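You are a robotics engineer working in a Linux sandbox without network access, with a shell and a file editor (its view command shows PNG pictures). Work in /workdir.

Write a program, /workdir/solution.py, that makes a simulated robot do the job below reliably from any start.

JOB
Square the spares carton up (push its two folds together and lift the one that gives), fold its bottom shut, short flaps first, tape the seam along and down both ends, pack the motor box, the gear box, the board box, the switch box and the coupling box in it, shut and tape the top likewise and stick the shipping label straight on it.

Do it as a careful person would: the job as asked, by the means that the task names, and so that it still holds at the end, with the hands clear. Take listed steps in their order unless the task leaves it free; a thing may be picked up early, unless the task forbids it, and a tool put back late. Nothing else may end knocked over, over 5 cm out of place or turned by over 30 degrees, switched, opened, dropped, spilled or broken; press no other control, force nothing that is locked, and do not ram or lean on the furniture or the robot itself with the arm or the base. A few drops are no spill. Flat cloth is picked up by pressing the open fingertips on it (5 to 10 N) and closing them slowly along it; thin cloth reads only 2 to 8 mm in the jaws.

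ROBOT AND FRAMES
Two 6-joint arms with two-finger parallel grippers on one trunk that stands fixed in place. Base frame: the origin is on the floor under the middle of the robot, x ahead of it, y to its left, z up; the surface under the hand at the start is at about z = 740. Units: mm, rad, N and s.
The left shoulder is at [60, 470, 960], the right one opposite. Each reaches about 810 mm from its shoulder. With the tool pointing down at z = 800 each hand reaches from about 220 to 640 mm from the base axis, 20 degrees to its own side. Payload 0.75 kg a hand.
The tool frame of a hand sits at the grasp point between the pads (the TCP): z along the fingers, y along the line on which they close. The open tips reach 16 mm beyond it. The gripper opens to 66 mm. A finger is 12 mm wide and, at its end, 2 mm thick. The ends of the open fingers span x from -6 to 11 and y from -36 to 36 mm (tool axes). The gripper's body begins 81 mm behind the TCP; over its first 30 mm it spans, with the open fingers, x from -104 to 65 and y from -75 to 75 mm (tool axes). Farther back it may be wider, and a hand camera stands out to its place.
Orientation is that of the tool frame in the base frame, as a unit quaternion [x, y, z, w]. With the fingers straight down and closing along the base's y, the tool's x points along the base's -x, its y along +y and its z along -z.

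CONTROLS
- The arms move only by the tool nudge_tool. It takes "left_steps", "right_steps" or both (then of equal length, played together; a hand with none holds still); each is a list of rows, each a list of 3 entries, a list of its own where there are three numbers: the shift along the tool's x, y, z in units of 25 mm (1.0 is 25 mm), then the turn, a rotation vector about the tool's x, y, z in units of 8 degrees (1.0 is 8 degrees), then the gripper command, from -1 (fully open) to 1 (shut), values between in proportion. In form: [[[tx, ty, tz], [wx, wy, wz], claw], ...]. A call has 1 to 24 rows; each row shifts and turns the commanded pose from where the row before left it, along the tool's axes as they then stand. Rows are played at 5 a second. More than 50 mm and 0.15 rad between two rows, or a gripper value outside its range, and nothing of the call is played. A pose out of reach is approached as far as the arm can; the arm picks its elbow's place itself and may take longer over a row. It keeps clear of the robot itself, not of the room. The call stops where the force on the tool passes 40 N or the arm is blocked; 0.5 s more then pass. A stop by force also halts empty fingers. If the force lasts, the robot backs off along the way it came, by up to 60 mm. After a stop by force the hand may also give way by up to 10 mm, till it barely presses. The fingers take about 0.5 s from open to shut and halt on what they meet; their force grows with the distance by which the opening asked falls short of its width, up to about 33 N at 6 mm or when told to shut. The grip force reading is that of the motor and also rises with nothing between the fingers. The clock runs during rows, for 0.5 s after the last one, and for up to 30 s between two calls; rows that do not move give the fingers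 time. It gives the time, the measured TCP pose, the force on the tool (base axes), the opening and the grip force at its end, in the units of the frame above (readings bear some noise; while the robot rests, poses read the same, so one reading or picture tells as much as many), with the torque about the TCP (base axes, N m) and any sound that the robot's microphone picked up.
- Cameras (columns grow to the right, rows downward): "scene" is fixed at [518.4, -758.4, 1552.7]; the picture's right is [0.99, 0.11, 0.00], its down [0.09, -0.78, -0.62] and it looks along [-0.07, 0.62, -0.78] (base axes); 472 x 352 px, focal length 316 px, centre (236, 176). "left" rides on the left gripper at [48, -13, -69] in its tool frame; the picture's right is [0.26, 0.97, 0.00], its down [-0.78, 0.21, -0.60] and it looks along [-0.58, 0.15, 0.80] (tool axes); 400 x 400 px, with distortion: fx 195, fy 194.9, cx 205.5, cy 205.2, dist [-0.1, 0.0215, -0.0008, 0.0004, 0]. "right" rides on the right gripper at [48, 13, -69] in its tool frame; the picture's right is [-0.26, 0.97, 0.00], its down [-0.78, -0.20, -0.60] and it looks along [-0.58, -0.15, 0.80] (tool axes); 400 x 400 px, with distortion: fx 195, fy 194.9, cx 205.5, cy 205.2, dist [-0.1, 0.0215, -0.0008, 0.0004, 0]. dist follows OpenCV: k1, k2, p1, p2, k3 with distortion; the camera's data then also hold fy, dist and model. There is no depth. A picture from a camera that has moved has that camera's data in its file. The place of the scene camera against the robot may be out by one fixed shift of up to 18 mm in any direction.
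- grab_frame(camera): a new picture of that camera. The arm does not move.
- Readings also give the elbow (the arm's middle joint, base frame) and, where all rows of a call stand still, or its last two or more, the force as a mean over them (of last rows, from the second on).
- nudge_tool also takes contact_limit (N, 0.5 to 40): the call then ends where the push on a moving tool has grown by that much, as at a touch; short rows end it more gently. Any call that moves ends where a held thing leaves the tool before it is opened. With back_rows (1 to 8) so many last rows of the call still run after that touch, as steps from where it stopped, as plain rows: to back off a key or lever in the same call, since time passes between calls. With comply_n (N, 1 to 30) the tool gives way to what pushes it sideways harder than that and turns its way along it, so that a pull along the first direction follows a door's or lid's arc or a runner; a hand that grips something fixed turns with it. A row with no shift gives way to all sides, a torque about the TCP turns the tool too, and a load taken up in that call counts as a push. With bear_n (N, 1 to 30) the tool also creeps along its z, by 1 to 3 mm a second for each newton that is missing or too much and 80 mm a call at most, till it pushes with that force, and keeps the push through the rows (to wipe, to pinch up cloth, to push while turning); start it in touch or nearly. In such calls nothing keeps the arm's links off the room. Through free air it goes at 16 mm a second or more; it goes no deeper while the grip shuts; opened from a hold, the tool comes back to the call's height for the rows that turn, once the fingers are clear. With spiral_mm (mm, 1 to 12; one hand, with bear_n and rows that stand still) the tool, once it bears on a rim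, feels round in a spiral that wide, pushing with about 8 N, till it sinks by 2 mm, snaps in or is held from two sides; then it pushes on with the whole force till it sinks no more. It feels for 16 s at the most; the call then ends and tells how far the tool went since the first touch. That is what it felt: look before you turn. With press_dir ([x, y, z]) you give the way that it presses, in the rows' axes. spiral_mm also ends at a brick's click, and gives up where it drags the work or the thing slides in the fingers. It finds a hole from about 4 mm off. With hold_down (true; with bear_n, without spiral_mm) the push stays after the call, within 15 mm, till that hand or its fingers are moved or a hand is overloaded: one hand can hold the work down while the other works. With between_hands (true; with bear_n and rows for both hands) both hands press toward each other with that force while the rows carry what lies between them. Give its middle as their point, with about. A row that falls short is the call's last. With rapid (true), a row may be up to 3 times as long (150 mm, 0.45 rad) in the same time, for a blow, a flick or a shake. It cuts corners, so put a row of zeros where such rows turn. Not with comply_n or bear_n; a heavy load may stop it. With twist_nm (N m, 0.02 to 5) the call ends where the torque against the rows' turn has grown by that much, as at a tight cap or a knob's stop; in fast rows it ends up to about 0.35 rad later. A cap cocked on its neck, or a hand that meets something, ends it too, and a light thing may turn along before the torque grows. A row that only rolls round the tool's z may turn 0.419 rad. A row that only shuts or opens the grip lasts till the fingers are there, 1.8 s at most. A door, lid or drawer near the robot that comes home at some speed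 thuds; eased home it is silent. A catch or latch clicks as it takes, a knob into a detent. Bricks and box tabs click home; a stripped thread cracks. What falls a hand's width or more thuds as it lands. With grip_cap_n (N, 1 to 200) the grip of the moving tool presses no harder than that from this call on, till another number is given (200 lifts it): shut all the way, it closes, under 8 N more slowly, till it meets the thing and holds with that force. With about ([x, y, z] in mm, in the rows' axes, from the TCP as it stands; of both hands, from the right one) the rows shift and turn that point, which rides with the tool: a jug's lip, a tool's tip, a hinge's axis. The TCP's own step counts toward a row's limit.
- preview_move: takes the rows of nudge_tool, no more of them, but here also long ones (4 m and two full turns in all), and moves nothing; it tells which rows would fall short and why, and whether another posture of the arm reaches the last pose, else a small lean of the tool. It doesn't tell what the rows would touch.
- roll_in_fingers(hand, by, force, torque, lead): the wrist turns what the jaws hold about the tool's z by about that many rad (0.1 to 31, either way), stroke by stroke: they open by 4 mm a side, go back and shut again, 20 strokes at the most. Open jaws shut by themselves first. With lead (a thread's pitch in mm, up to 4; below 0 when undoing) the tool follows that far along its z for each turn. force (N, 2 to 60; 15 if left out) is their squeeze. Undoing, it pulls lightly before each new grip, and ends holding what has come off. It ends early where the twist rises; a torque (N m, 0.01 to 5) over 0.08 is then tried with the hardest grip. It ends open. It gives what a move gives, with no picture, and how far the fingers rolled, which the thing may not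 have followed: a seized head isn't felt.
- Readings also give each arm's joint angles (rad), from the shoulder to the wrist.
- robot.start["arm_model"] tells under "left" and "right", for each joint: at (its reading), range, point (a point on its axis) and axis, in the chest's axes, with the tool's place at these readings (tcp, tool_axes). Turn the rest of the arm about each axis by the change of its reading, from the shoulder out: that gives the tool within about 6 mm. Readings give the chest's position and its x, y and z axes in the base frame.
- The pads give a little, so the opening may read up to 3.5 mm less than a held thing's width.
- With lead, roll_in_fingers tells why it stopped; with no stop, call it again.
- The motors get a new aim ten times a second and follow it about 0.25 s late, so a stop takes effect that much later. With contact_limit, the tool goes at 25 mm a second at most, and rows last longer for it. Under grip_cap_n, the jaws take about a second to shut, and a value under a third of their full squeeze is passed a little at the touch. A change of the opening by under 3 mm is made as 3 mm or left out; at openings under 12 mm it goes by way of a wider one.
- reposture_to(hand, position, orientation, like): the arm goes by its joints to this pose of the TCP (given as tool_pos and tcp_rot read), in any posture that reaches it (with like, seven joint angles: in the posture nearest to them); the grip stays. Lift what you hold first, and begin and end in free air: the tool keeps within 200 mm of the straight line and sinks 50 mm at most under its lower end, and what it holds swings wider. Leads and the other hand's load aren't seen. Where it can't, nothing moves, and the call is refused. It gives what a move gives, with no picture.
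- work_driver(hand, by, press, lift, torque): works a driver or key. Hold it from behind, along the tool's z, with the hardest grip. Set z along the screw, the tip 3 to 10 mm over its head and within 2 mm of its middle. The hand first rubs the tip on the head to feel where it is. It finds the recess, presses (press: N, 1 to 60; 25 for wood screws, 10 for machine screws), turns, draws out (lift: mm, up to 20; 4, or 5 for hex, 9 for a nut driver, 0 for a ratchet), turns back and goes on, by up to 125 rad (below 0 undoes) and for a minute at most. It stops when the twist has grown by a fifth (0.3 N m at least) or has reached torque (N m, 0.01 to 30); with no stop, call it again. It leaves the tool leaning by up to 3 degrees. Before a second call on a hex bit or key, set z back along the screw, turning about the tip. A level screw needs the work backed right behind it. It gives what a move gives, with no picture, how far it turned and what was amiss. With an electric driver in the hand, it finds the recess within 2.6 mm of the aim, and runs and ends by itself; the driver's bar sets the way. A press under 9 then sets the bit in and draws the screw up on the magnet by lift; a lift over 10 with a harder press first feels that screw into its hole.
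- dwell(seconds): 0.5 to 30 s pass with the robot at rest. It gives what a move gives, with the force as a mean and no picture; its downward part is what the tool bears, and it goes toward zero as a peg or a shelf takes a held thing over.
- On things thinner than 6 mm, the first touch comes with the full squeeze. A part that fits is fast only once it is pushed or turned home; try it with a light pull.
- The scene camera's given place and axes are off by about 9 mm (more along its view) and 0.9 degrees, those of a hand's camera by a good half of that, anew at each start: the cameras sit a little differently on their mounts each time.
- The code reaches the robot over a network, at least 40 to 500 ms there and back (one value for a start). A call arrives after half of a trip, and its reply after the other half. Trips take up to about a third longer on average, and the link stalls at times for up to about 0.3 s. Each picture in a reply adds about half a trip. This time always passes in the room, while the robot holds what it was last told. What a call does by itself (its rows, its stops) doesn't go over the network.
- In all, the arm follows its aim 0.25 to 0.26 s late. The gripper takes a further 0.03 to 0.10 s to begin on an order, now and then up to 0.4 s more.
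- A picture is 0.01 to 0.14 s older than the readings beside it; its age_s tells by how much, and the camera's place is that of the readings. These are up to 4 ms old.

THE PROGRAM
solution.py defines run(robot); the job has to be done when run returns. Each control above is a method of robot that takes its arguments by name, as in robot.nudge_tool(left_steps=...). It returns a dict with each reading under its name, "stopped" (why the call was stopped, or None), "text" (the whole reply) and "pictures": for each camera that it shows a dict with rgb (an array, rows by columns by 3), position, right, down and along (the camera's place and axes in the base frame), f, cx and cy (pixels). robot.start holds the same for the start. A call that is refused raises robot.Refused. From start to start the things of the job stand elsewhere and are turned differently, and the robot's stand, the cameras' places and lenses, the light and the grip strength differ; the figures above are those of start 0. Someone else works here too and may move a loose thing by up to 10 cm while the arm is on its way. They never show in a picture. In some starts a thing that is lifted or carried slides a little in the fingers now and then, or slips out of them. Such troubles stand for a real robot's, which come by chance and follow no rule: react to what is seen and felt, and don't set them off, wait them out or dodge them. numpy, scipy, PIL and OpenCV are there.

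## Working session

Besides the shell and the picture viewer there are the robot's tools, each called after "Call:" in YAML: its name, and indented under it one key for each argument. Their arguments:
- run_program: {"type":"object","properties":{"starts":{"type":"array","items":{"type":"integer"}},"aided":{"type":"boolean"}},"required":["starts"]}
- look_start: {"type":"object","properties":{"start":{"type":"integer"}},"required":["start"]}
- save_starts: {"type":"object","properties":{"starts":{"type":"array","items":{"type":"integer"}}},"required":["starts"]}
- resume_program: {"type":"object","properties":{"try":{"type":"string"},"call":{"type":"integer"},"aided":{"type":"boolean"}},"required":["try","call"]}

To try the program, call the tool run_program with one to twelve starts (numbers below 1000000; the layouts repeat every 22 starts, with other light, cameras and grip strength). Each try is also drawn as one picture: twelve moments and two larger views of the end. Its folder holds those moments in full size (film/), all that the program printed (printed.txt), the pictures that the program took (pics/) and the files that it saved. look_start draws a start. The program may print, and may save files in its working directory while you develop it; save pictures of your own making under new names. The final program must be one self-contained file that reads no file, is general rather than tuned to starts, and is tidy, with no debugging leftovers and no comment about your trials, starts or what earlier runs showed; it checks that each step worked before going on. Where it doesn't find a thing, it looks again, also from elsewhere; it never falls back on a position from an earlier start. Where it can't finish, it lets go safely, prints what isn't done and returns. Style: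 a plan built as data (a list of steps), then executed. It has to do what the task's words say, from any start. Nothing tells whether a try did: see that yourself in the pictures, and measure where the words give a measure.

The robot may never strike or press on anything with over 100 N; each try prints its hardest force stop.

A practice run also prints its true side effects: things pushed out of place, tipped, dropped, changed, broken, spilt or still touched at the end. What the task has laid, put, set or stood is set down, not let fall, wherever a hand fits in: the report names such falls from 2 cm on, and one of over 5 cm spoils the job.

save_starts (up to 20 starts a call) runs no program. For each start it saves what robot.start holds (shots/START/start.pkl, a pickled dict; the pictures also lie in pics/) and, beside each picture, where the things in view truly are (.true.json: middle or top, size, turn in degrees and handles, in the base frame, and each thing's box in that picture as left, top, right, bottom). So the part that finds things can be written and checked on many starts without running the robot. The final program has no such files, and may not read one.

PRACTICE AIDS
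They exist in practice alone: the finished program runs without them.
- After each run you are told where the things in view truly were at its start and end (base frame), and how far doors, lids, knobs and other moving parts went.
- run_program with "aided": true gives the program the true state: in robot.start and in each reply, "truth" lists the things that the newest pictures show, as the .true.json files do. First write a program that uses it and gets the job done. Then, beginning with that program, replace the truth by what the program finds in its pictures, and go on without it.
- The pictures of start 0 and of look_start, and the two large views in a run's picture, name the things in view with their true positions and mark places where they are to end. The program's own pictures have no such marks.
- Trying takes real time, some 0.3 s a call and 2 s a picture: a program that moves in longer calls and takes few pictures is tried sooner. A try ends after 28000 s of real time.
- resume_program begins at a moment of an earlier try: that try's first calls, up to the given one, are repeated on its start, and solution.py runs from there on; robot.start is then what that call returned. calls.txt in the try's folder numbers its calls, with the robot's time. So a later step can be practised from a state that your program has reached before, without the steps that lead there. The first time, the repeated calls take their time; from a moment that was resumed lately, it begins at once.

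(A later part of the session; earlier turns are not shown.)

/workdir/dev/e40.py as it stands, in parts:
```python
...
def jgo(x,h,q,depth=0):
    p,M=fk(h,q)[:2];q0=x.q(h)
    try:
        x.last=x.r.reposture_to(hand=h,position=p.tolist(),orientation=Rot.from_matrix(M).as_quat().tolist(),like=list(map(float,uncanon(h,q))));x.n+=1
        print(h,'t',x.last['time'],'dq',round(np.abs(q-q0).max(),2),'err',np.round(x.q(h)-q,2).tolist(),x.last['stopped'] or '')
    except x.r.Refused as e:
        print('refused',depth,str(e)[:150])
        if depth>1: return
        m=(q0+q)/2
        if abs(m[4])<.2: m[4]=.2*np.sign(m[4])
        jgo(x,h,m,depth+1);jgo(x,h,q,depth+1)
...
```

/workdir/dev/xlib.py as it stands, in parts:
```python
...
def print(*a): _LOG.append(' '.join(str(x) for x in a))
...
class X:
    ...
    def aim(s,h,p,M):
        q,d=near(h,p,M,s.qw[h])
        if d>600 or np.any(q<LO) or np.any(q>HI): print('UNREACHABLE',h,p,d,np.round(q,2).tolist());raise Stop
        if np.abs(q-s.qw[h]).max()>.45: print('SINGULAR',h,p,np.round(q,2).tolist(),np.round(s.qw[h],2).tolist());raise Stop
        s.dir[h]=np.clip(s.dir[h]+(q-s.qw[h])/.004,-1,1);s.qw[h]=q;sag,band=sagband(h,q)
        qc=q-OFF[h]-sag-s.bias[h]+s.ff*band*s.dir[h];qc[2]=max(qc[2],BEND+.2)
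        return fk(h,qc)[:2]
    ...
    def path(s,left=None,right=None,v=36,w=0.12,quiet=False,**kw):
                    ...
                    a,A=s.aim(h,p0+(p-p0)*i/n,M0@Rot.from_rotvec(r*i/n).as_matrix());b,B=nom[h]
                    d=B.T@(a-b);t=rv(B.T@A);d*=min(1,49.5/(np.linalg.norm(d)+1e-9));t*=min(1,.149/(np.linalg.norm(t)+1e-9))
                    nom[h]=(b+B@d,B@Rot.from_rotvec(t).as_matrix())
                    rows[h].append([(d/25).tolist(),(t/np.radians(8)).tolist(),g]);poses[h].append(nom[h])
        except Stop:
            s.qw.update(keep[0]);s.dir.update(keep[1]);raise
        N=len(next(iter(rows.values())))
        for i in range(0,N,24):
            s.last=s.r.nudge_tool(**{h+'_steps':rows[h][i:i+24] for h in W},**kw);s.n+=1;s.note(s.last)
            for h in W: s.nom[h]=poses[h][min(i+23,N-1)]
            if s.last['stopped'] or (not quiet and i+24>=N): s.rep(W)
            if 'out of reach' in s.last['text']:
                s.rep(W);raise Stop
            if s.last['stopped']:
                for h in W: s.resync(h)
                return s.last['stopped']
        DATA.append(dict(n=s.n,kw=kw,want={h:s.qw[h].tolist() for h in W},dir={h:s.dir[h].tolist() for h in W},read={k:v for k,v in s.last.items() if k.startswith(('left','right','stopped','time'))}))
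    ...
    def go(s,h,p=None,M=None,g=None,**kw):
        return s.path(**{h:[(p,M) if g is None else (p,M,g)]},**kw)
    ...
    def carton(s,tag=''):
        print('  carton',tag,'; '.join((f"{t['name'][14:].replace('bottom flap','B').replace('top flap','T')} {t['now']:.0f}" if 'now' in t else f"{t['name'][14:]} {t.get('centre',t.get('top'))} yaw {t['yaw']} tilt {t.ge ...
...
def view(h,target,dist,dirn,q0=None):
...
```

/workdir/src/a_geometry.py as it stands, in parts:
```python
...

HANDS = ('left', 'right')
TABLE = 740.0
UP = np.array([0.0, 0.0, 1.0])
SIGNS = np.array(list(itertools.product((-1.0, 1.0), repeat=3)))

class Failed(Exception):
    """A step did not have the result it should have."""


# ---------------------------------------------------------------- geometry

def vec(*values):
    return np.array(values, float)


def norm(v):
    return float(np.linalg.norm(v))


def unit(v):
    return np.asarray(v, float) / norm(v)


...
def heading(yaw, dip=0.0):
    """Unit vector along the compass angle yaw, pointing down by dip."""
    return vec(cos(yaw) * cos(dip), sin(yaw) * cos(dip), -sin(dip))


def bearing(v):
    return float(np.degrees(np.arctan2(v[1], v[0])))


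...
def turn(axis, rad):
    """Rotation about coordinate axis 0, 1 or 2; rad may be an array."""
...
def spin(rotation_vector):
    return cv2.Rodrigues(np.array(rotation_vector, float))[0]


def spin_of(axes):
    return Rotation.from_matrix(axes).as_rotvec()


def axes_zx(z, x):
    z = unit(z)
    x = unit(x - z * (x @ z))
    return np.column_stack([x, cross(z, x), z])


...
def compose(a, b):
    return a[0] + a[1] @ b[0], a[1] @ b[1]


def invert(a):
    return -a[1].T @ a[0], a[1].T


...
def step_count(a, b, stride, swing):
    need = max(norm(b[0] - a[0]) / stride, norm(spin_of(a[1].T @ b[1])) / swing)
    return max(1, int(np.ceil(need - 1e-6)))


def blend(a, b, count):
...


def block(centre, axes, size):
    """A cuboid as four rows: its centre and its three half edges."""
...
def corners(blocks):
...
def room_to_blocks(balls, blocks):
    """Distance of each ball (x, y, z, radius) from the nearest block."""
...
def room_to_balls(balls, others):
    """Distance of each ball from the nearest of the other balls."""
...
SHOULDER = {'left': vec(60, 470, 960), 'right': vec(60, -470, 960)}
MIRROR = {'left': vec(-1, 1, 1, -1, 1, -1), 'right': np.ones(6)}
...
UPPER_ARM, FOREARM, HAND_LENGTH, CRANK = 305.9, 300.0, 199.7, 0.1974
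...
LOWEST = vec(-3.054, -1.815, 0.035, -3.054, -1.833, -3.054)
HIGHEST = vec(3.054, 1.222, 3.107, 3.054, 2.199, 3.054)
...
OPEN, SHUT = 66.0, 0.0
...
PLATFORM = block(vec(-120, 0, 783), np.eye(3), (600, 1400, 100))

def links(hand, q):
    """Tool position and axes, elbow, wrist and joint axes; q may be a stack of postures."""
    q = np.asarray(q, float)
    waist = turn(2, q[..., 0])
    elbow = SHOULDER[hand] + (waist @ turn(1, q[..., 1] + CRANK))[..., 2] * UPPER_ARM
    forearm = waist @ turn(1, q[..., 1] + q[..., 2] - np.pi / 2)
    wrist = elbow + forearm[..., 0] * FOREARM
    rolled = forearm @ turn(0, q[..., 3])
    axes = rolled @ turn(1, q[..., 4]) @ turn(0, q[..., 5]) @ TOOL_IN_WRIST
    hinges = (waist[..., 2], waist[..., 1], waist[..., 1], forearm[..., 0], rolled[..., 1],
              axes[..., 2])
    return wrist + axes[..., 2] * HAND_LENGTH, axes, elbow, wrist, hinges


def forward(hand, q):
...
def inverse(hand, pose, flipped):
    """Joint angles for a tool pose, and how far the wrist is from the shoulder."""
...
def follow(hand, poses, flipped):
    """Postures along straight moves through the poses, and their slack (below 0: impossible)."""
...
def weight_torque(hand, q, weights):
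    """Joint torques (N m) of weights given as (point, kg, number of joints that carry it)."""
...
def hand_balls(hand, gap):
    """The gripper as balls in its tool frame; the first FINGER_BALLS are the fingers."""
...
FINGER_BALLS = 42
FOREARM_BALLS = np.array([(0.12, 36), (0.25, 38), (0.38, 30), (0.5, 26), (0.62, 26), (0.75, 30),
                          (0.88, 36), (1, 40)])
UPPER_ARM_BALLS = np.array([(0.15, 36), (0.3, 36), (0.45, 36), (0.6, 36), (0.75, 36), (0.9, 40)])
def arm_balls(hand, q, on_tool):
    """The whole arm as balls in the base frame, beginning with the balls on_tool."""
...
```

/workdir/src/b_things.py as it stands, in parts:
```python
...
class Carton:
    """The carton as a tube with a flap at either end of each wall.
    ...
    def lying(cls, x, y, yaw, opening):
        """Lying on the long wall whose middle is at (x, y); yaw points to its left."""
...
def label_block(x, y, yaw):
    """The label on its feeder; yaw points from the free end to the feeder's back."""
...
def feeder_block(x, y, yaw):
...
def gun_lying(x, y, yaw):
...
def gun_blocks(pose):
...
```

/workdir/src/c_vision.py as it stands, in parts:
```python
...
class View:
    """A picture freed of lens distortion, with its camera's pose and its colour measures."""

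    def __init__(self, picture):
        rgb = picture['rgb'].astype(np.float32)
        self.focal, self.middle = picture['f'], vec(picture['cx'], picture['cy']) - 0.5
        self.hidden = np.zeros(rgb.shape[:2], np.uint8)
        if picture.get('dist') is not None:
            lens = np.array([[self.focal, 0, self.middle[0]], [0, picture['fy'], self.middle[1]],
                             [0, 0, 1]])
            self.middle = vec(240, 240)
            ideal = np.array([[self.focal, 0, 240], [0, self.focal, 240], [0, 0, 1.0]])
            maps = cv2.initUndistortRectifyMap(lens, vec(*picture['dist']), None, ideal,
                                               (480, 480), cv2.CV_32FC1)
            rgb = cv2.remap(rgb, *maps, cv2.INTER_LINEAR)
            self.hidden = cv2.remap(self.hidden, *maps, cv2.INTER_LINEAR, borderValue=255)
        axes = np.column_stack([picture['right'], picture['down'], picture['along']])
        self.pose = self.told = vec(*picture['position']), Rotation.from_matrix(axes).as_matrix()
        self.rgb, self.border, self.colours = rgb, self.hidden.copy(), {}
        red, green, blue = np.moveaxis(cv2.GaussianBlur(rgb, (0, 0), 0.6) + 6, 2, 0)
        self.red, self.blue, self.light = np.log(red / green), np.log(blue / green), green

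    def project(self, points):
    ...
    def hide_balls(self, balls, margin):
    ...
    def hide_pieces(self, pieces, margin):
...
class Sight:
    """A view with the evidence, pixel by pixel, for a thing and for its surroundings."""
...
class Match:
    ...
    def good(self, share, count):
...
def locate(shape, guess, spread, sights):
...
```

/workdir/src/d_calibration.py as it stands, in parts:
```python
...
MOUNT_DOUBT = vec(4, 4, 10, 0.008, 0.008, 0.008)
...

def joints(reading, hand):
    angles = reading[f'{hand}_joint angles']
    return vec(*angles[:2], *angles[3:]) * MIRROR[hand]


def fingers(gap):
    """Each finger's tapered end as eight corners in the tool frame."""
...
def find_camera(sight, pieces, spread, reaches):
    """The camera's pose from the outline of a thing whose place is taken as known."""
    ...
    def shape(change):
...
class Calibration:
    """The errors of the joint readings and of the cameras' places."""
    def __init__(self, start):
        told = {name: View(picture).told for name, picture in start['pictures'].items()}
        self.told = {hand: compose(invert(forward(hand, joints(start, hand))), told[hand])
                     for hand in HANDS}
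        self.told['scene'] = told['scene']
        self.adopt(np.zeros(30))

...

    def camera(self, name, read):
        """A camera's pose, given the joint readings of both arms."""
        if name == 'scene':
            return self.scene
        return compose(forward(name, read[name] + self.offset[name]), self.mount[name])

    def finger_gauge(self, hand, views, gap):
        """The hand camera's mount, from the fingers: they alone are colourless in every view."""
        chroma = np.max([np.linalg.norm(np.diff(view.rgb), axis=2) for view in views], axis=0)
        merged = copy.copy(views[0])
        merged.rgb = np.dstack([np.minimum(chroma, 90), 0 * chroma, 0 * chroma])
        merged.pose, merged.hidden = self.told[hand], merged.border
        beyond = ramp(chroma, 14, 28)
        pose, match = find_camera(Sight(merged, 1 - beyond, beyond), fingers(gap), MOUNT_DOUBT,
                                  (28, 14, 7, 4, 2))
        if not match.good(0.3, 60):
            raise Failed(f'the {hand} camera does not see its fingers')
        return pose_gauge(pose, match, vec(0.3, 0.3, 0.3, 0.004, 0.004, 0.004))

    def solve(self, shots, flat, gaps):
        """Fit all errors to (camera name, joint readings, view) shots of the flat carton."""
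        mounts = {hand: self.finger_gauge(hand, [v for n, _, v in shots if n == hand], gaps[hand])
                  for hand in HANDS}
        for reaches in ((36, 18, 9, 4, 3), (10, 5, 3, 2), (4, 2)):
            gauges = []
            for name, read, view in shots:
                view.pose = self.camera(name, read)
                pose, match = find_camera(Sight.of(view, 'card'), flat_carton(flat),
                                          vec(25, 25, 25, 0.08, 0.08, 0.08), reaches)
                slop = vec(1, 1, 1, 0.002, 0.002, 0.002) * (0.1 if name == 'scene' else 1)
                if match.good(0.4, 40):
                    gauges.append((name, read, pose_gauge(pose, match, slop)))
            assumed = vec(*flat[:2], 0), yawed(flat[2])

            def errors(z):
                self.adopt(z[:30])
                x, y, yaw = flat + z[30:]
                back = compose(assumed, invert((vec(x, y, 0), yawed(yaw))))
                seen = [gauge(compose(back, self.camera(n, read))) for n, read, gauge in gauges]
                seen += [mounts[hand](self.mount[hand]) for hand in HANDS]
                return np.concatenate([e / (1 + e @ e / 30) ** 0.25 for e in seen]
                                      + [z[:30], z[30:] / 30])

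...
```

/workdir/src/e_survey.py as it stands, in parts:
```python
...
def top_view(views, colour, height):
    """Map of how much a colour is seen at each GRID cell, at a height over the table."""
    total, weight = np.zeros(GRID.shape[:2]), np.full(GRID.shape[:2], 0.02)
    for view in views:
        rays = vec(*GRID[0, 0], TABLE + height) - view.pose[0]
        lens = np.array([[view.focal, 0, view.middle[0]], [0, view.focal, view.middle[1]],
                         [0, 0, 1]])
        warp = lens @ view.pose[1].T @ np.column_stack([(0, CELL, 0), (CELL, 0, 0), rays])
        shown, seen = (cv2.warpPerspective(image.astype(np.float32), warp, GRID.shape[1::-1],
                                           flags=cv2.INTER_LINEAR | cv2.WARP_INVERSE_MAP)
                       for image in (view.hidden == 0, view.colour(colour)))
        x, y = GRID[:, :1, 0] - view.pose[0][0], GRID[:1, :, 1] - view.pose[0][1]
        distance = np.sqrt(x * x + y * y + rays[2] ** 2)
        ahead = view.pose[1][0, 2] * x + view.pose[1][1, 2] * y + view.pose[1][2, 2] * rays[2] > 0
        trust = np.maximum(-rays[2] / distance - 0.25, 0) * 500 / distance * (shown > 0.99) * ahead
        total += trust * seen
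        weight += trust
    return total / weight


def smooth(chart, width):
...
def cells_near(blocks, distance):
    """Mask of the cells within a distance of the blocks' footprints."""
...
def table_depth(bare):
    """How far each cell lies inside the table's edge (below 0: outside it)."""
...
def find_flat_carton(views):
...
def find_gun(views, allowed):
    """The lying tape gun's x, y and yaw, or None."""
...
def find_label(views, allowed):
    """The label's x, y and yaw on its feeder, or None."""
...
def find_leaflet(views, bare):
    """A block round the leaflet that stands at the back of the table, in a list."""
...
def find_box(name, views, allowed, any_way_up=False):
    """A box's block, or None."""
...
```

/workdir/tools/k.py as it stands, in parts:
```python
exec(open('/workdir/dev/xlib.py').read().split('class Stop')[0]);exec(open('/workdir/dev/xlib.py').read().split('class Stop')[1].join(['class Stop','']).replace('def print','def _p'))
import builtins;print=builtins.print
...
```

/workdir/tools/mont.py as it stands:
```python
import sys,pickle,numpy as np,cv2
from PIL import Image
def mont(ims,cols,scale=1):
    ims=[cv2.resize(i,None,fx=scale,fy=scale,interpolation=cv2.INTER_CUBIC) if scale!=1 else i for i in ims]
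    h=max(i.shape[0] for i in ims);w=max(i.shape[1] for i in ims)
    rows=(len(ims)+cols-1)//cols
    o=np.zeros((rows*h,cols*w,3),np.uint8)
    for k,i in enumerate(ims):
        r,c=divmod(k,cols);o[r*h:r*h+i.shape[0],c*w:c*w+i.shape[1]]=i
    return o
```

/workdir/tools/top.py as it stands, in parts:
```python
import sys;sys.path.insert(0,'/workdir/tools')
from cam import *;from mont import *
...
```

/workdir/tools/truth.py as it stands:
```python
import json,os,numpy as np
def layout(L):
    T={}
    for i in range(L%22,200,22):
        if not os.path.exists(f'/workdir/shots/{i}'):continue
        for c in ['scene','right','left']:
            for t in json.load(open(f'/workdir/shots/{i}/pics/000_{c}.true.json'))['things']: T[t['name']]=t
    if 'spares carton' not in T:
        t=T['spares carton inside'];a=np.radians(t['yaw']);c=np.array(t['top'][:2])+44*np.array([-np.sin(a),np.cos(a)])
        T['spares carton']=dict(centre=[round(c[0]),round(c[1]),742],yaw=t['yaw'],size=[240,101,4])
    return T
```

```bash
cd /workdir; cp -r src /tmp/src_old; python3 - <<'E'
import re
p='src/d_calibration.py';s=open(p).read()
s=s.replace('''def joints(reading, hand):
    angles = reading[f'{hand}_joint angles']
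    return vec(*angles[:2], *angles[3:]) * MIRROR[hand]


''','')
s=s.replace('''        told = {name: View(picture).told for name, picture in start['pictures'].items()}
''','''        told = {name: View(start, name).pose for name in start['pictures']}
''')
s=s.replace('''    def camera(self, name, read):
        """A camera's pose, given the joint readings of both arms."""
        if name == 'scene':
            return self.scene
        return compose(forward(name, read[name] + self.offset[name]), self.mount[name])

    def finger_gauge(self, hand, views, gap):
''','''    def camera(self, view):
        """The true pose of the camera that took a view."""
        if view.camera == 'scene':
            return self.scene
        hand = view.camera
        return compose(forward(hand, view.joints[hand] + self.offset[hand]), self.mount[hand])

    def place(self, view):
        """Give a view its camera's pose, and hide the arms in it."""
        view.pose, view.hidden, view.colours = self.camera(view), view.border.copy(), {}
        doubt = 1 if self.z.any() else 3
        for hand in HANDS:
            q, gap = view.joints[hand] + self.offset[hand], view.gaps[hand]
            if hand == view.camera:
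                position, axes = forward(hand, q)
                pieces = [np.vstack([finger, finger[4:] - UP * 14]) for finger in fingers(gap)]
                view.hide_pieces([position + piece @ axes.T for piece in pieces], 5 * doubt)
            else:
                view.hide_balls(arm_balls(hand, q, hand_balls(hand, gap)), 5 * doubt)
        return view

    def finger_gauge(self, hand, views):
''')
s=s.replace('''find_camera(Sight(merged, 1 - beyond, beyond), fingers(gap), MOUNT_DOUBT,
                                  (28, 14, 7, 4, 2))''','''find_camera(Sight(merged, 1 - beyond, beyond), fingers(merged.gaps[hand]),
                                  MOUNT_DOUBT, (28, 14, 7, 4, 2))''')
s=s.replace('''    def solve(self, shots, flat, gaps):
        """Fit all errors to (camera name, joint readings, view) shots of the flat carton."""
        mounts = {hand: self.finger_gauge(hand, [v for n, _, v in shots if n == hand], gaps[hand])
                  for hand in HANDS}''','''    def solve(self, views, flat):
        """Fit all errors to views of the flat carton; gives the carton's x, y and yaw."""
        mounts = {hand: self.finger_gauge(hand, [view for view in views if view.camera == hand])
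                  for hand in HANDS}''')
s=s.replace('''            for name, read, view in shots:
                view.pose = self.camera(name, read)
                pose''','''            for view in views:
                view.pose = self.camera(view)
                pose''')
s=s.replace("(0.1 if name == 'scene' else 1)","(0.1 if view.camera == 'scene' else 1)")
s=s.replace("gauges.append((name, read, pose_gauge","gauges.append((view, pose_gauge")
s=s.replace("self.camera(n, read))) for n, read, gauge in gauges]","self.camera(view))) for view, gauge in gauges]")
s=s.replace('''        for name, read, view in shots:
            view.pose = self.camera(name, read)
        used = [name for name, _, _ in gauges]
''','''        used = [view.camera for view, _ in gauges]
''')
open(p,'w').write(s)
p='src/c_vision.py';s=open(p).read()
s=s.replace('''    def __init__(self, picture):
        rgb''','''    def __init__(self, reply, camera):
        picture, self.camera = reply['pictures'][camera], camera
        self.joints = {hand: joints(reply, hand) for hand in HANDS}
        self.gaps = {hand: reply[f'{hand}_finger_gap'] for hand in HANDS}
        rgb''')
s=s.replace("self.pose = self.told = vec","self.pose = vec")
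open(p,'w').write(s)
p='src/a_geometry.py';s=open(p).read()
s=s.replace('''def links(hand, q):''','''def joints(reading, hand):
    angles = reading[f'{hand}_joint angles']
    return vec(*angles[:2], *angles[3:]) * MIRROR[hand]


def links(hand, q):''')
s=s.replace("HANDS = ('left', 'right')\n","HANDS = ('left', 'right')\nOTHER = {'left': 'right', 'right': 'left'}\n")
s=s.replace('''class Failed(Exception):
    """A step did not have the result it should have."""
''','''class Failed(Exception):
    """A step did not have the result it should have."""


class Slipped(Failed):
    """A held thing has left the fingers."""
''')
open(p,'w').write(s)
E
cat > src/f_arms.py <<'E'


# ------------------------------------------------------------------ motion

ROWS, ROW_SHIFT, ROW_TURN = 24, 49.5, 0.149
STIFFNESS = vec(70, 160, 240, 45, 40, 25)
STRAIGHT_WRIST = 0.25
TRAVEL_ROOM = 22.0
TABLE_TOP = block(vec(700, -200, TABLE - 50), np.eye(3), (1000, 2200, 100))
NOTHING = np.zeros((0, 4))


def joint_path(hand, route):
    """Postures along a route of postures, at most one row apart."""
    path = [route[0]]
    for a, b in zip(route, route[1:]):
        position, axes = forward(hand, np.linspace(a, b, 13))
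        shift = np.linalg.norm(np.diff(position, axis=0), axis=1).max()
        twist = np.linalg.norm(np.diff(axes, axis=0), axis=(1, 2)).max() / np.sqrt(2)
        count = int(np.ceil(max(12 * shift / 46, 12 * twist / 0.14, np.abs(b - a).max() / 0.2)))
        path += list(np.linspace(a, b, count + 1)[1:])
    return np.array(path)


def routes(start, goal, random):
    """Routes between two postures: the straight one, ever higher ones, then ones that swerve."""
    lift = vec(0, -1, 0, 0, 0, 0)
    for a, b in sorted(itertools.product((0, 0.12, 0.25, 0.45), repeat=2), key=sum):
        yield [start, start + lift * a, goal + lift * b, goal]
    for width in np.linspace(0.3, 1.5, 250):
        a, b, c = random.uniform(0, 0.4, 3)
        via = (start + goal) / 2 + lift * c + random.normal(size=6) * width * vec(3, 2, 3, 5, 4, 5) / 10
        via = np.clip(via, LOWEST + vec(1, 1, 4, 1, 1, 1) / 7, HIGHEST - vec(1, 1, 4, 1, 1, 1) / 7)
        yield [start, start + lift * a, via, goal + lift * b, goal]


class Arm:
    """One arm's aim, what it holds, and the commands that get it there despite sag and friction."""

    def __init__(self, hand, aim):
        self.hand, self.aim, self.gap = hand, aim, OPEN
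        self.sense, self.bias = np.zeros(6), np.zeros(6)
        self.command, self.command_known = forward(hand, aim), False
        self.held, self.load = NOTHING, (np.zeros(3), 0.0)

    @property
    def pose(self):
        return forward(self.hand, self.aim)

    @property
    def flipped(self):
        return self.aim[4] < 0

    def balls(self, postures, gap):
        return arm_balls(self.hand, postures, np.vstack([self.held, hand_balls(self.hand, gap)]))

    def order(self, q, offset):
        """Take q as the aim; gives the joint angles to command for it."""
        self.sense = np.clip(self.sense + (q - self.aim) / 0.004, -1, 1)
        self.aim = q
        position, axes, elbow, wrist, _ = links(self.hand, q)
        own = weight_torque(self.hand, q, [(0.3 * SHOULDER[self.hand] + 0.7 * elbow, 0.8, 2),
                                           ((elbow + wrist) / 2, 0.75, 3),
                                           (wrist + axes[:, 2] * 75, 0.85, 6)])
        load = weight_torque(self.hand, q, [(position + axes @ self.load[0], self.load[1], 6)])
        sag = own * vec(0, 0.0023, 0.002, 0, 0, 0) + load / STIFFNESS
        friction = vec(0.0047, 0.004 + 0.0014 * abs(own[1]), 0.011, 0.004, 0.0025, 0.006)
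        command = q - offset - sag - self.bias + friction * self.sense
        command[2] = max(command[2], CRANK + 0.2)
        return command

    def row(self, q, gap, offset):
        """The row of nudge_tool that leads toward a posture and an opening."""
        shift, axes = compose(invert(self.command), forward(self.hand, self.order(q, offset)))
        shift, twist = (np.round(step * limit / max(limit, norm(step)), 6)
                        for step, limit in ((shift, ROW_SHIFT), (spin_of(axes), ROW_TURN)))
        self.command, self.gap = compose(self.command, (shift, spin(twist))), gap
        return [(shift / 25).tolist(), (twist / np.radians(8)).tolist(), float(1 - 2 * gap / OPEN)]


class Rig:
    """The robot in true coordinates. A waypoint is (position, axes, opening of the fingers)."""

    def __init__(self, robot):
        self.robot, self.reading = robot, robot.start
        self.calibration = Calibration(robot.start)
        self.arms = {hand: Arm(hand, joints(robot.start, hand)) for hand in HANDS}
        self.things = {'table': [TABLE_TOP], 'platform': [PLATFORM]}
        self.random = np.random.default_rng(1)

    def posture(self, hand):
        return joints(self.reading, hand) + self.calibration.offset[hand]

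    def pose(self, hand):
        return forward(hand, self.posture(hand))

    def gap(self, hand):
        return self.reading[f'{hand}_finger_gap']

    def lag(self, hand):
        """How far the tool is from where it should be."""
        return self.pose(hand)[0] - self.arms[hand].pose[0]

    def look(self, camera):
        self.reading = {**self.reading, **self.robot.grab_frame(camera=camera)}
        return self.calibration.place(View(self.reading, camera))

    def call(self, control, hands, **arguments):
        """Use a control that moves; after a stop, the arms carry on from where they are."""
        try:
            self.reading = getattr(self.robot, control)(**arguments)
            trouble = self.reading['stopped']
            if not trouble and 'out of reach' in self.reading['text']:
                trouble = 'a pose was out of reach'
        except self.robot.Refused as refusal:
            trouble = f'refused: {refusal}'
        if trouble:
            for hand in hands:
                arm = self.arms[hand]
                arm.aim, arm.sense, arm.bias = self.posture(hand), np.zeros(6), np.zeros(6)
                arm.command, arm.command_known = forward(hand, joints(self.reading, hand)), False
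            raise (Slipped if 'left the tool' in trouble else Failed)(trouble)

    def play(self, stages, **options):
        """Run each hand through its list of (posture, opening), one row for each."""
        for first in range(0, min(map(len, stages.values())), ROWS):
            rows = {f'{hand}_steps': [self.arms[hand].row(q, gap, self.calibration.offset[hand])
                                      for q, gap in stage[first:first + ROWS]]
                    for hand, stage in stages.items()}
            self.call('nudge_tool', stages, **rows, **options)

    def reposture(self, hand, q):
        arm = self.arms[hand]
        command = arm.order(q, self.calibration.offset[hand])
        arm.command, arm.command_known = forward(hand, command), True
        self.call('reposture_to', [hand], hand=hand, position=arm.command[0].tolist(),
                  orientation=Rotation.from_matrix(arm.command[1]).as_quat().tolist(),
                  like=np.insert(command * MIRROR[hand], 2, 0).tolist())

    def together(self, paths, stride=36.0, swing=0.12, **options):
        """Straight moves through each hand's waypoints, at most stride mm and swing rad a row."""
        paths = {hand: [self.arms[hand].pose] + list(points) for hand, points in paths.items()}
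        counts = np.max([[step_count(a, b, stride, swing) for a, b in zip(points, points[1:])]
                         for points in paths.values()], axis=0)
        stages = {}
        for hand, points in paths.items():
            flipped = self.arms[hand].flipped
            if follow(hand, points, flipped)[1] < -0.1:
                raise Failed(f'the {hand} arm cannot follow its way')
            stages[hand] = [(inverse(hand, pose, flipped)[0], b[2])
                            for a, b, count in zip(points, points[1:], counts)
                            for pose in blend(a, b, count)]
        self.play(stages, **options)

    def move(self, hand, points, stride=36.0, swing=0.12, **options):
        self.together({hand: points}, stride, swing, **options)

    def shift(self, hand, shift, stride=36.0):
        arm = self.arms[hand]
        self.move(hand, [(arm.pose[0] + shift, arm.pose[1], arm.gap)], stride)

    def grip(self, hand, gap, **options):
        self.play({hand: [(self.arms[hand].aim, gap)] * 2}, **options)

    def settle(self, hand):
        """In free air, take out what is left of the arm's error."""
        arm = self.arms[hand]
        aim, arm.aim = arm.aim, self.posture(hand)
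        arm.bias = arm.bias + arm.aim - aim
        self.play({hand: [(aim, arm.gap)] * 2})

    def room(self, hand, postures, gap, touching=(), without=()):
        """The arm's clearance in each posture; fingers and load may be touching some things."""
        arm, other = self.arms[hand], self.arms[OTHER[hand]]
        balls = arm.balls(postures, gap)
        room = np.full(balls.shape[:-1], 200.0)
        if 'arm' not in without:
            room = room_to_balls(balls, other.balls(other.aim, other.gap))
        tool = np.s_[..., :-len(FOREARM_BALLS) - len(UPPER_ARM_BALLS)]
        room[tool] = np.minimum(room, room_to_balls(balls, np.array([[*SHOULDER[hand], 110]])))[tool]
        for first, names in ((0, set(self.things) - set(touching)),
                             (len(arm.held) + FINGER_BALLS, set(self.things) & set(touching))):
            blocks = [part for name in names - set(without) for part in self.things[name]]
            if blocks:
                room[..., first:] = np.minimum(room[..., first:],
                                               room_to_blocks(balls[..., first:, :], blocks))
        return room.min(-1)

    def path_through(self, hand, points, flips):
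        """Postures through the waypoints with the handier of the wrist's two ways, and the slack."""
        return max((follow(hand, points, flipped) for flipped in flips),
                   key=lambda way: min(way[1], 0.15)
                   - np.abs(way[0][0] - self.arms[hand].aim).sum() / 200)

    def ease(self, hand, points, touching=(), without=('arm',), flips=(False, True)):
        """The margin, in mm, by which an arm can follow waypoints clear of everything."""
        path, slack = self.path_through(hand, points, flips)
        if slack < 0:
            return slack * 50 - 100
        gap = max(point[2] for point in points)
        return min(slack * 100, self.room(hand, path, gap, touching, without).min())

    def route(self, hand, goal, gap):
        start = self.arms[hand].aim
        ends = np.array([start, goal])
        room_at_ends = self.room(hand, ends, gap)
        for route in routes(start, goal, self.random):
            path = joint_path(hand, route)
            away = np.abs(path[:, None] - ends).max(2)
            need = np.minimum(TRAVEL_ROOM, (room_at_ends - 2 + 40 * away).min(1))
            if (self.room(hand, path, gap) >= need).all() and (path > LOWEST).all():
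                return path
        raise Failed(f'no free way for the {hand} arm')

    def travel(self, hand, goal, gap):
        """Go to a posture by a free way; rows cannot straighten the wrist, so repostures do that."""
        arm = self.arms[hand]
        path, arm.bias, stage = self.route(hand, goal, gap), np.zeros(6), []
        if not arm.command_known:
            self.reposture(hand, arm.aim)
        bent = np.abs(path[:, 4]) > STRAIGHT_WRIST
        bent[[0, -1]] = True
        for i in np.flatnonzero(bent)[1:]:
            if bent[i - 1] and path[i - 1, 4] * path[i, 4] > 0:
                stage.append((path[i], gap))
            else:
                self.play({hand: stage})
                self.reposture(hand, path[i])
                stage = []
        self.play({hand: stage + [(goal, gap)]})

    def enter(self, hand, points, flips=(False, True)):
        """Go to the first of the waypoints, in a posture from which the others can be followed."""
        path, slack = self.path_through(hand, points, flips)
        if slack < 0:
            raise Failed(f'out of the {hand} arm\'s reach')
        self.travel(hand, path[0], points[0][2])
E
```

```text
(no output)
```

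```bash
cd /workdir; cat > src/g_bench.py <<'E'


# --------------------------------------------------------------- the bench

UNSEEN = [block(vec(600, -200, TABLE + 40), np.eye(3), (800, 2200, 80)),
          block(vec(880, -400, TABLE + 140), np.eye(3), (400, 900, 280))]


def looking(hand, eye, target, roll=0.0):
    """Waypoint with the hand's camera at eye and the target seen clear of the fingers."""
    axes = axes_zx(target - eye, SHOULDER[hand] - eye - UP * 300) @ turn(2, roll)
    axes = axes @ turn(1, 0.44) @ turn(0, -CAMERA[hand][1] / 83)
    return eye - axes @ CAMERA[hand], axes, OPEN


def shade(balls, eye, points):
    """The share of the points that the balls hide from an eye."""
    rays, offsets = points - eye, balls[:, :3] - eye
    along = offsets @ (rays / np.linalg.norm(rays, axis=1, keepdims=True)).T
    return ((offsets ** 2).sum(1)[:, None] - along ** 2 < (balls[:, 3:] + 12) ** 2).any(0).mean()


def nearer_hand(point):
    return min(HANDS, key=lambda hand: norm(point[:2] - SHOULDER[hand][:2]))


class Bench(Rig):
    """The robot together with what it has seen of the things on the table."""

    def __init__(self, robot):
        super().__init__(robot)
        self.things['unseen'] = UNSEEN
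        self.carton = self.gun = self.gun_home = self.label = self.site = None
        self.depth = self.clear = None
        self.packed = []

    def put_carton(self, carton):
        self.carton, self.things['carton'] = carton, list(carton.blocks())

    def put_gun(self, place):
        self.gun, self.things['gun'] = place, gun_blocks(gun_lying(*place))

    def put_label(self, place):
        self.label, self.things['feeder'] = place, [feeder_block(*place), label_block(*place)]

    def loose(self, without=()):
        """The blocks of what stands on the table."""
        return [part for name, blocks in self.things.items() for part in blocks
                if name not in ('table', 'platform', 'unseen', *without)]

    def rest(self, hand):
        """Move an arm aside, to where it hides little of the carton from the scene camera."""
        arm, side = self.arms[hand], np.sign(SHOULDER[hand][1])
        points = (corners(self.things['carton']).reshape(-1, 3) if self.carton
                  else np.insert(GRID[30:90:10, 120:240:10].reshape(-1, 2), 2, TABLE, axis=1))
        postures = [vec(side * waist, -0.45, 1.9, 0, 1.2, 0) for waist in (-0.1, 0.25, 0.6, 0.95)]
        eye = self.calibration.scene[0]
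        goal = min(postures, key=lambda q: shade(arm.balls(q, OPEN), eye, points) + side * q[0] / 30)
        if np.abs(goal - arm.aim).max() > 0.15:
            self.travel(hand, goal, OPEN)

    def make_way(self, hand, points):
        """Send the other arm aside if it is near where this one is to go."""
        path = self.path_through(hand, points, (False, True))[0]
        if self.room(hand, path, OPEN, without=self.things).min() < 70:
            self.rest(OTHER[hand])

    def peek(self, target, height=300.0, hand=None, toward=None):
        """A hand camera's view of a point from above."""
        hand = hand or nearer_hand(target)
        toward = unit((SHOULDER[hand] - target) * (1, 1, 0)) if toward is None else toward
        for back, higher in itertools.product(range(80, 600, 60), (0, 60)):
            point = looking(hand, target + UP * (height + higher) + toward * back, target)
            if self.ease(hand, [point], flips=(False,)) > 15:
                self.make_way(hand, [point])
                self.enter(hand, [point], (False,))
                return self.look(hand)
        raise Failed('no place to look from')

    def sight_of(self, view, name, colour):
        """The evidence for a thing in a view, with all other known things hidden."""
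        others = self.loose([name] + self.packed)
        if others:
            view.hide_pieces(list(corners(others)), 2)
        return Sight.of(view, colour)

    def see_carton(self, make, guess, spread, free_hands=HANDS):
        """Find the carton as make(values); where the view is poor, look again and from elsewhere."""
        guess, spread, views = vec(*guess), vec(*spread), []
        for attempt in range(3):
            if attempt == 1:
                for hand in free_hands:
                    self.rest(hand)
            if attempt == 2:
                views = [self.peek(make(guess).centre, 260, hand) for hand in free_hands[-1:]]
            sights = [self.sight_of(view, 'carton', 'brown')
                      for view in views + [self.look('scene')]]
            wider = spread * np.where(np.arange(len(spread)) < 3, 1 + attempt, 1)
            match = locate(lambda v: corners(make(v).blocks()), guess, wider, sights)
            doubt = np.diag(np.linalg.inv(match.information + np.diag(wider ** -2))) ** 0.5
            if match.good(0.7, 45) and doubt[:3].max() < 1.2:
                self.put_carton(make(match.values))
                return match.values
        raise Failed('the carton does not show where or as it should be')

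    def see_box(self, name, views, reach):
        """Look for a box in the views, within reach of where it was; True if it is found."""
        allowed = (self.depth > 0) & ~cells_near(self.loose([name]), 3)
        if self.gun is not None:
            allowed &= ~cells_near(gun_blocks(gun_lying(*self.gun)), 30)
        if name in self.things:
            allowed &= cells_near(self.things[name], reach)
        found = find_box(name, views, allowed, any_way_up=reach > 200)
        if found is not None:
            self.things[name] = [found]
        return found is not None
E
cat > src/h_prepare.py <<'E'


# ------------------------------------------------------ steps: preparation

def varied_postures(bench, hand, target, count):
    """Postures that all show the target to the hand's camera, yet differ in every joint."""
    toward, choices = bearing(SHOULDER[hand] - target), []
    for _ in range(600):
        yaw, dip, distance, roll = bench.random.uniform((-75, 35, 290, -2.2), (75, 80, 480, 2.2))
        point = looking(hand, target + heading(toward + yaw, -dip) * distance, target, roll)
        path, slack = follow(hand, [point], bench.random.random() < 0.4)
        if slack > 0.2 and bench.room(hand, path, OPEN).min() > 35:
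            choices.append(path[0])
    chosen = [bench.arms[hand].aim]
    for _ in range(count):
        def merit(q):
            differences = np.abs(np.array(chosen) - q) * vec(2, 1, 1, 1, 1.5, 0.8)
            novelty = np.linalg.norm(differences[1:], axis=1).min(initial=1.8)
            return novelty - 0.5 * np.abs(q - chosen[-1]).max()
        chosen.append(max(choices, key=merit))
    return chosen[1:]


def calibrate(bench):
    """Learn the errors of the joints and cameras from several views of the flat carton."""
    for hand in HANDS:
        bench.rest(hand)
    try:
        flat = find_flat_carton([bench.look('scene')])
    except Failed:
        flat = find_flat_carton([bench.peek(vec(450, -330, TABLE), 350), bench.look('scene')])
        bench.rest('right')
    bench.put_carton(Carton.lying(*flat, FLAT_OPENING))
    views = []
    for hand in HANDS:
        for q in varied_postures(bench, hand, bench.carton.centre, 5):
            bench.travel(hand, q, OPEN)
            views.append(bench.look(hand))
        bench.rest(hand)
    views.append(bench.look('scene'))
    if norm((find_flat_carton(views[-1:]) - flat) * (1, 1, 3)) > 8:
        raise Failed('the carton was moved meanwhile')
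    calibration = copy.copy(bench.calibration)
    flat = calibration.solve(views, flat)
    for hand, arm in bench.arms.items():
        arm.aim = arm.aim + calibration.offset[hand] - bench.calibration.offset[hand]
    bench.calibration = calibration
    bench.put_carton(Carton.lying(*flat, FLAT_OPENING))


def survey(bench):
    """Find the table's edges, the tape gun, the label and the boxes."""
    y, views = bench.carton.centre[1], [bench.look('scene')]
    targets = {'right': [(450, y - 560), (520, y - 250)], 'left': [(560, y + 250), (480, 170)]}
    for spread in (0, 90):
        for hand, places in targets.items():
            for place in places:
                target = vec(*(place + bench.random.uniform(-spread, spread, 2)), TABLE)
                views.append(bench.peek(target, hand=hand))
            bench.rest(hand)
        missing = take_stock(bench, views)
        if not missing:
            del bench.things['unseen']
            return
    raise Failed('not found: ' + ', '.join(missing))


def take_stock(bench, views):
    """Enter what the views show into the bench; gives the names of what they do not show."""
    for name in ('gun', 'feeder', *BOXES):
        bench.things.pop(name, None)
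    bare = top_view(views, 'table', 0)
    bench.depth, bench.things['leaflet'] = table_depth(bare), find_leaflet(views, bare)
    gun = find_gun(views, bench.depth > 0)
    if gun is not None:
        bench.put_gun(gun)
    label = find_label(views, (bench.depth > 10) & ~cells_near(bench.loose(), 0))
    if label is not None:
        bench.put_label(label)
    for name in BOXES:
        bench.see_box(name, views, 0)
    bench.clear = (bench.depth > 0) & ((smooth(bare, 30) > 0.5) | cells_near(bench.loose(), 45))
    return [name for name in ('gun', 'feeder', *BOXES) if name not in bench.things]
E
cat > dev/lib.py <<'E'
"loads src/*.py into one namespace for offline tests"
import glob,sys,json,os,pickle,time
sys.path[:0]=['/workdir/tools']
for _f in sorted(glob.glob('/workdir/src/*.py')): exec(compile(open(_f).read(),_f,'exec'),globals())
from PIL import Image
from mont import mont
np.set_printoptions(precision=1,suppress=True,linewidth=200)
def loadpic(path):
    path=path.replace('.png','').replace('.json','');d=json.load(open(path+'.json'));d['rgb']=np.array(Image.open(path+'.png').convert('RGB'));return d
def oldview(path,cam):
    p=loadpic(path);return View({**p['read'],'pictures':{cam:p}},cam)
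def save(ims,cols,name='a'): Image.fromarray(mont([np.clip(i if i.ndim==3 else np.dstack([i]*3),0,255).astype(np.uint8) for i in ims],cols)).save(f'/workdir/v/{name}.png')
def show(view,pieces=(),s=1,col=(255,0,255),im=None):
    if im is None:
        im=view.rgb*(1-.35*(view.hidden>0))[...,None];im=cv2.resize(np.clip(im,0,255).astype(np.uint8),None,fx=s,fy=s,interpolation=cv2.INTER_CUBIC)
    for p in pieces: cv2.polylines(im,[cv2.convexHull(np.rint(((view.project(p)+.5)*s-.5)*16).astype(np.int32))],True,col,1,cv2.LINE_AA,4)
    return im
def chart(b,extra=(),s=2):
    "top view of a bench: robot at the bottom"
    im=np.dstack([b.clear*60,(b.depth>0)*70+b.clear*60,b.clear*90]).astype(np.uint8);im=cv2.resize(im,None,fx=s,fy=s,interpolation=cv2.INTER_NEAREST)
    px=lambda c:((c[:,:2]-GRID[0,0])/CELL*s)[:,::-1].astype(np.int32)
    for B,col in((b.loose(),(255,255,0)),(list(extra),(255,0,255))):
        for c in (corners(B) if B else []): cv2.polylines(im,[cv2.convexHull(px(c))],True,col,1)
    for h in HANDS: cv2.circle(im,tuple(map(int,px(SHOULDER[h][None])[0])),int(585/CELL*s),(255,255,255),1)
    return im[::-1,::-1][:,40*s:]
E
cat > /tmp/t1.py <<'E'
import sys;sys.path.insert(0,'/workdir/dev')
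from lib import *
from truth import layout
class R: pass
ims=[];ALL={}
for st in(0,2,5,10,12,15,16,21):
    r=R();r.start=pickle.load(open(f'shots/{st}/start.pkl','rb'));b=Bench(r);d=f'runs/063_start{st}/';t=time.time()
    views=[b.calibration.place(oldview(d+f,n)) for n,f in [('scene','s_scene')]+[(h,f'c{h[0]}{i:02d}') for h in HANDS for i in(0,3,6,9)]]
    flat=b.calibration.solve(views,find_flat_carton(views[:1]));b.put_carton(Carton.lying(*flat,2))
    views=[b.calibration.place(v) for v in views+[oldview(d+'s_boxes','left'),oldview(d+'s_gun','right')]]
    print(st,flat,take_stock(b,views),b.gun,'%.1f'%(time.time()-t));ims.append(chart(b));b.robot=None;b.reading=None;ALL[st]=b.__dict__
save(ims,2);pickle.dump({k:{n:v[n] for n in('things','depth','clear','gun','label')} for k,v in ALL.items()},open('/tmp/all.pkl','wb'))
E
python3 /tmp/t1.py
```

```text
0 [ 422.6 -253.7  109.8] [] [ 527.3 -645.    12. ] 2.0
2 [ 420.  -259.7   95.2] [] [ 520.8 -650.2   10. ] 1.9
5 [ 446.4 -243.    73.5] [] [ 470.7 -647.    10.2] 1.9
10 [ 437.7 -348.3   91.5] [] [ 465.1 -747.7   10.2] 1.9
12 [ 483.9 -376.3  110.3] [] [ 477.5 -744.1   11. ] 1.8
15 [ 350.5 -121.7  110.7] [] [ 461.8 -592.4   10.1] 1.9
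16 [ 507.9 -172.1   90.7] [] [ 577.1 -547.5   10.1] 1.9
21 [ 518.2 -336.1   70.9] [] [ 470.1 -747.4   10. ] 2.0
```

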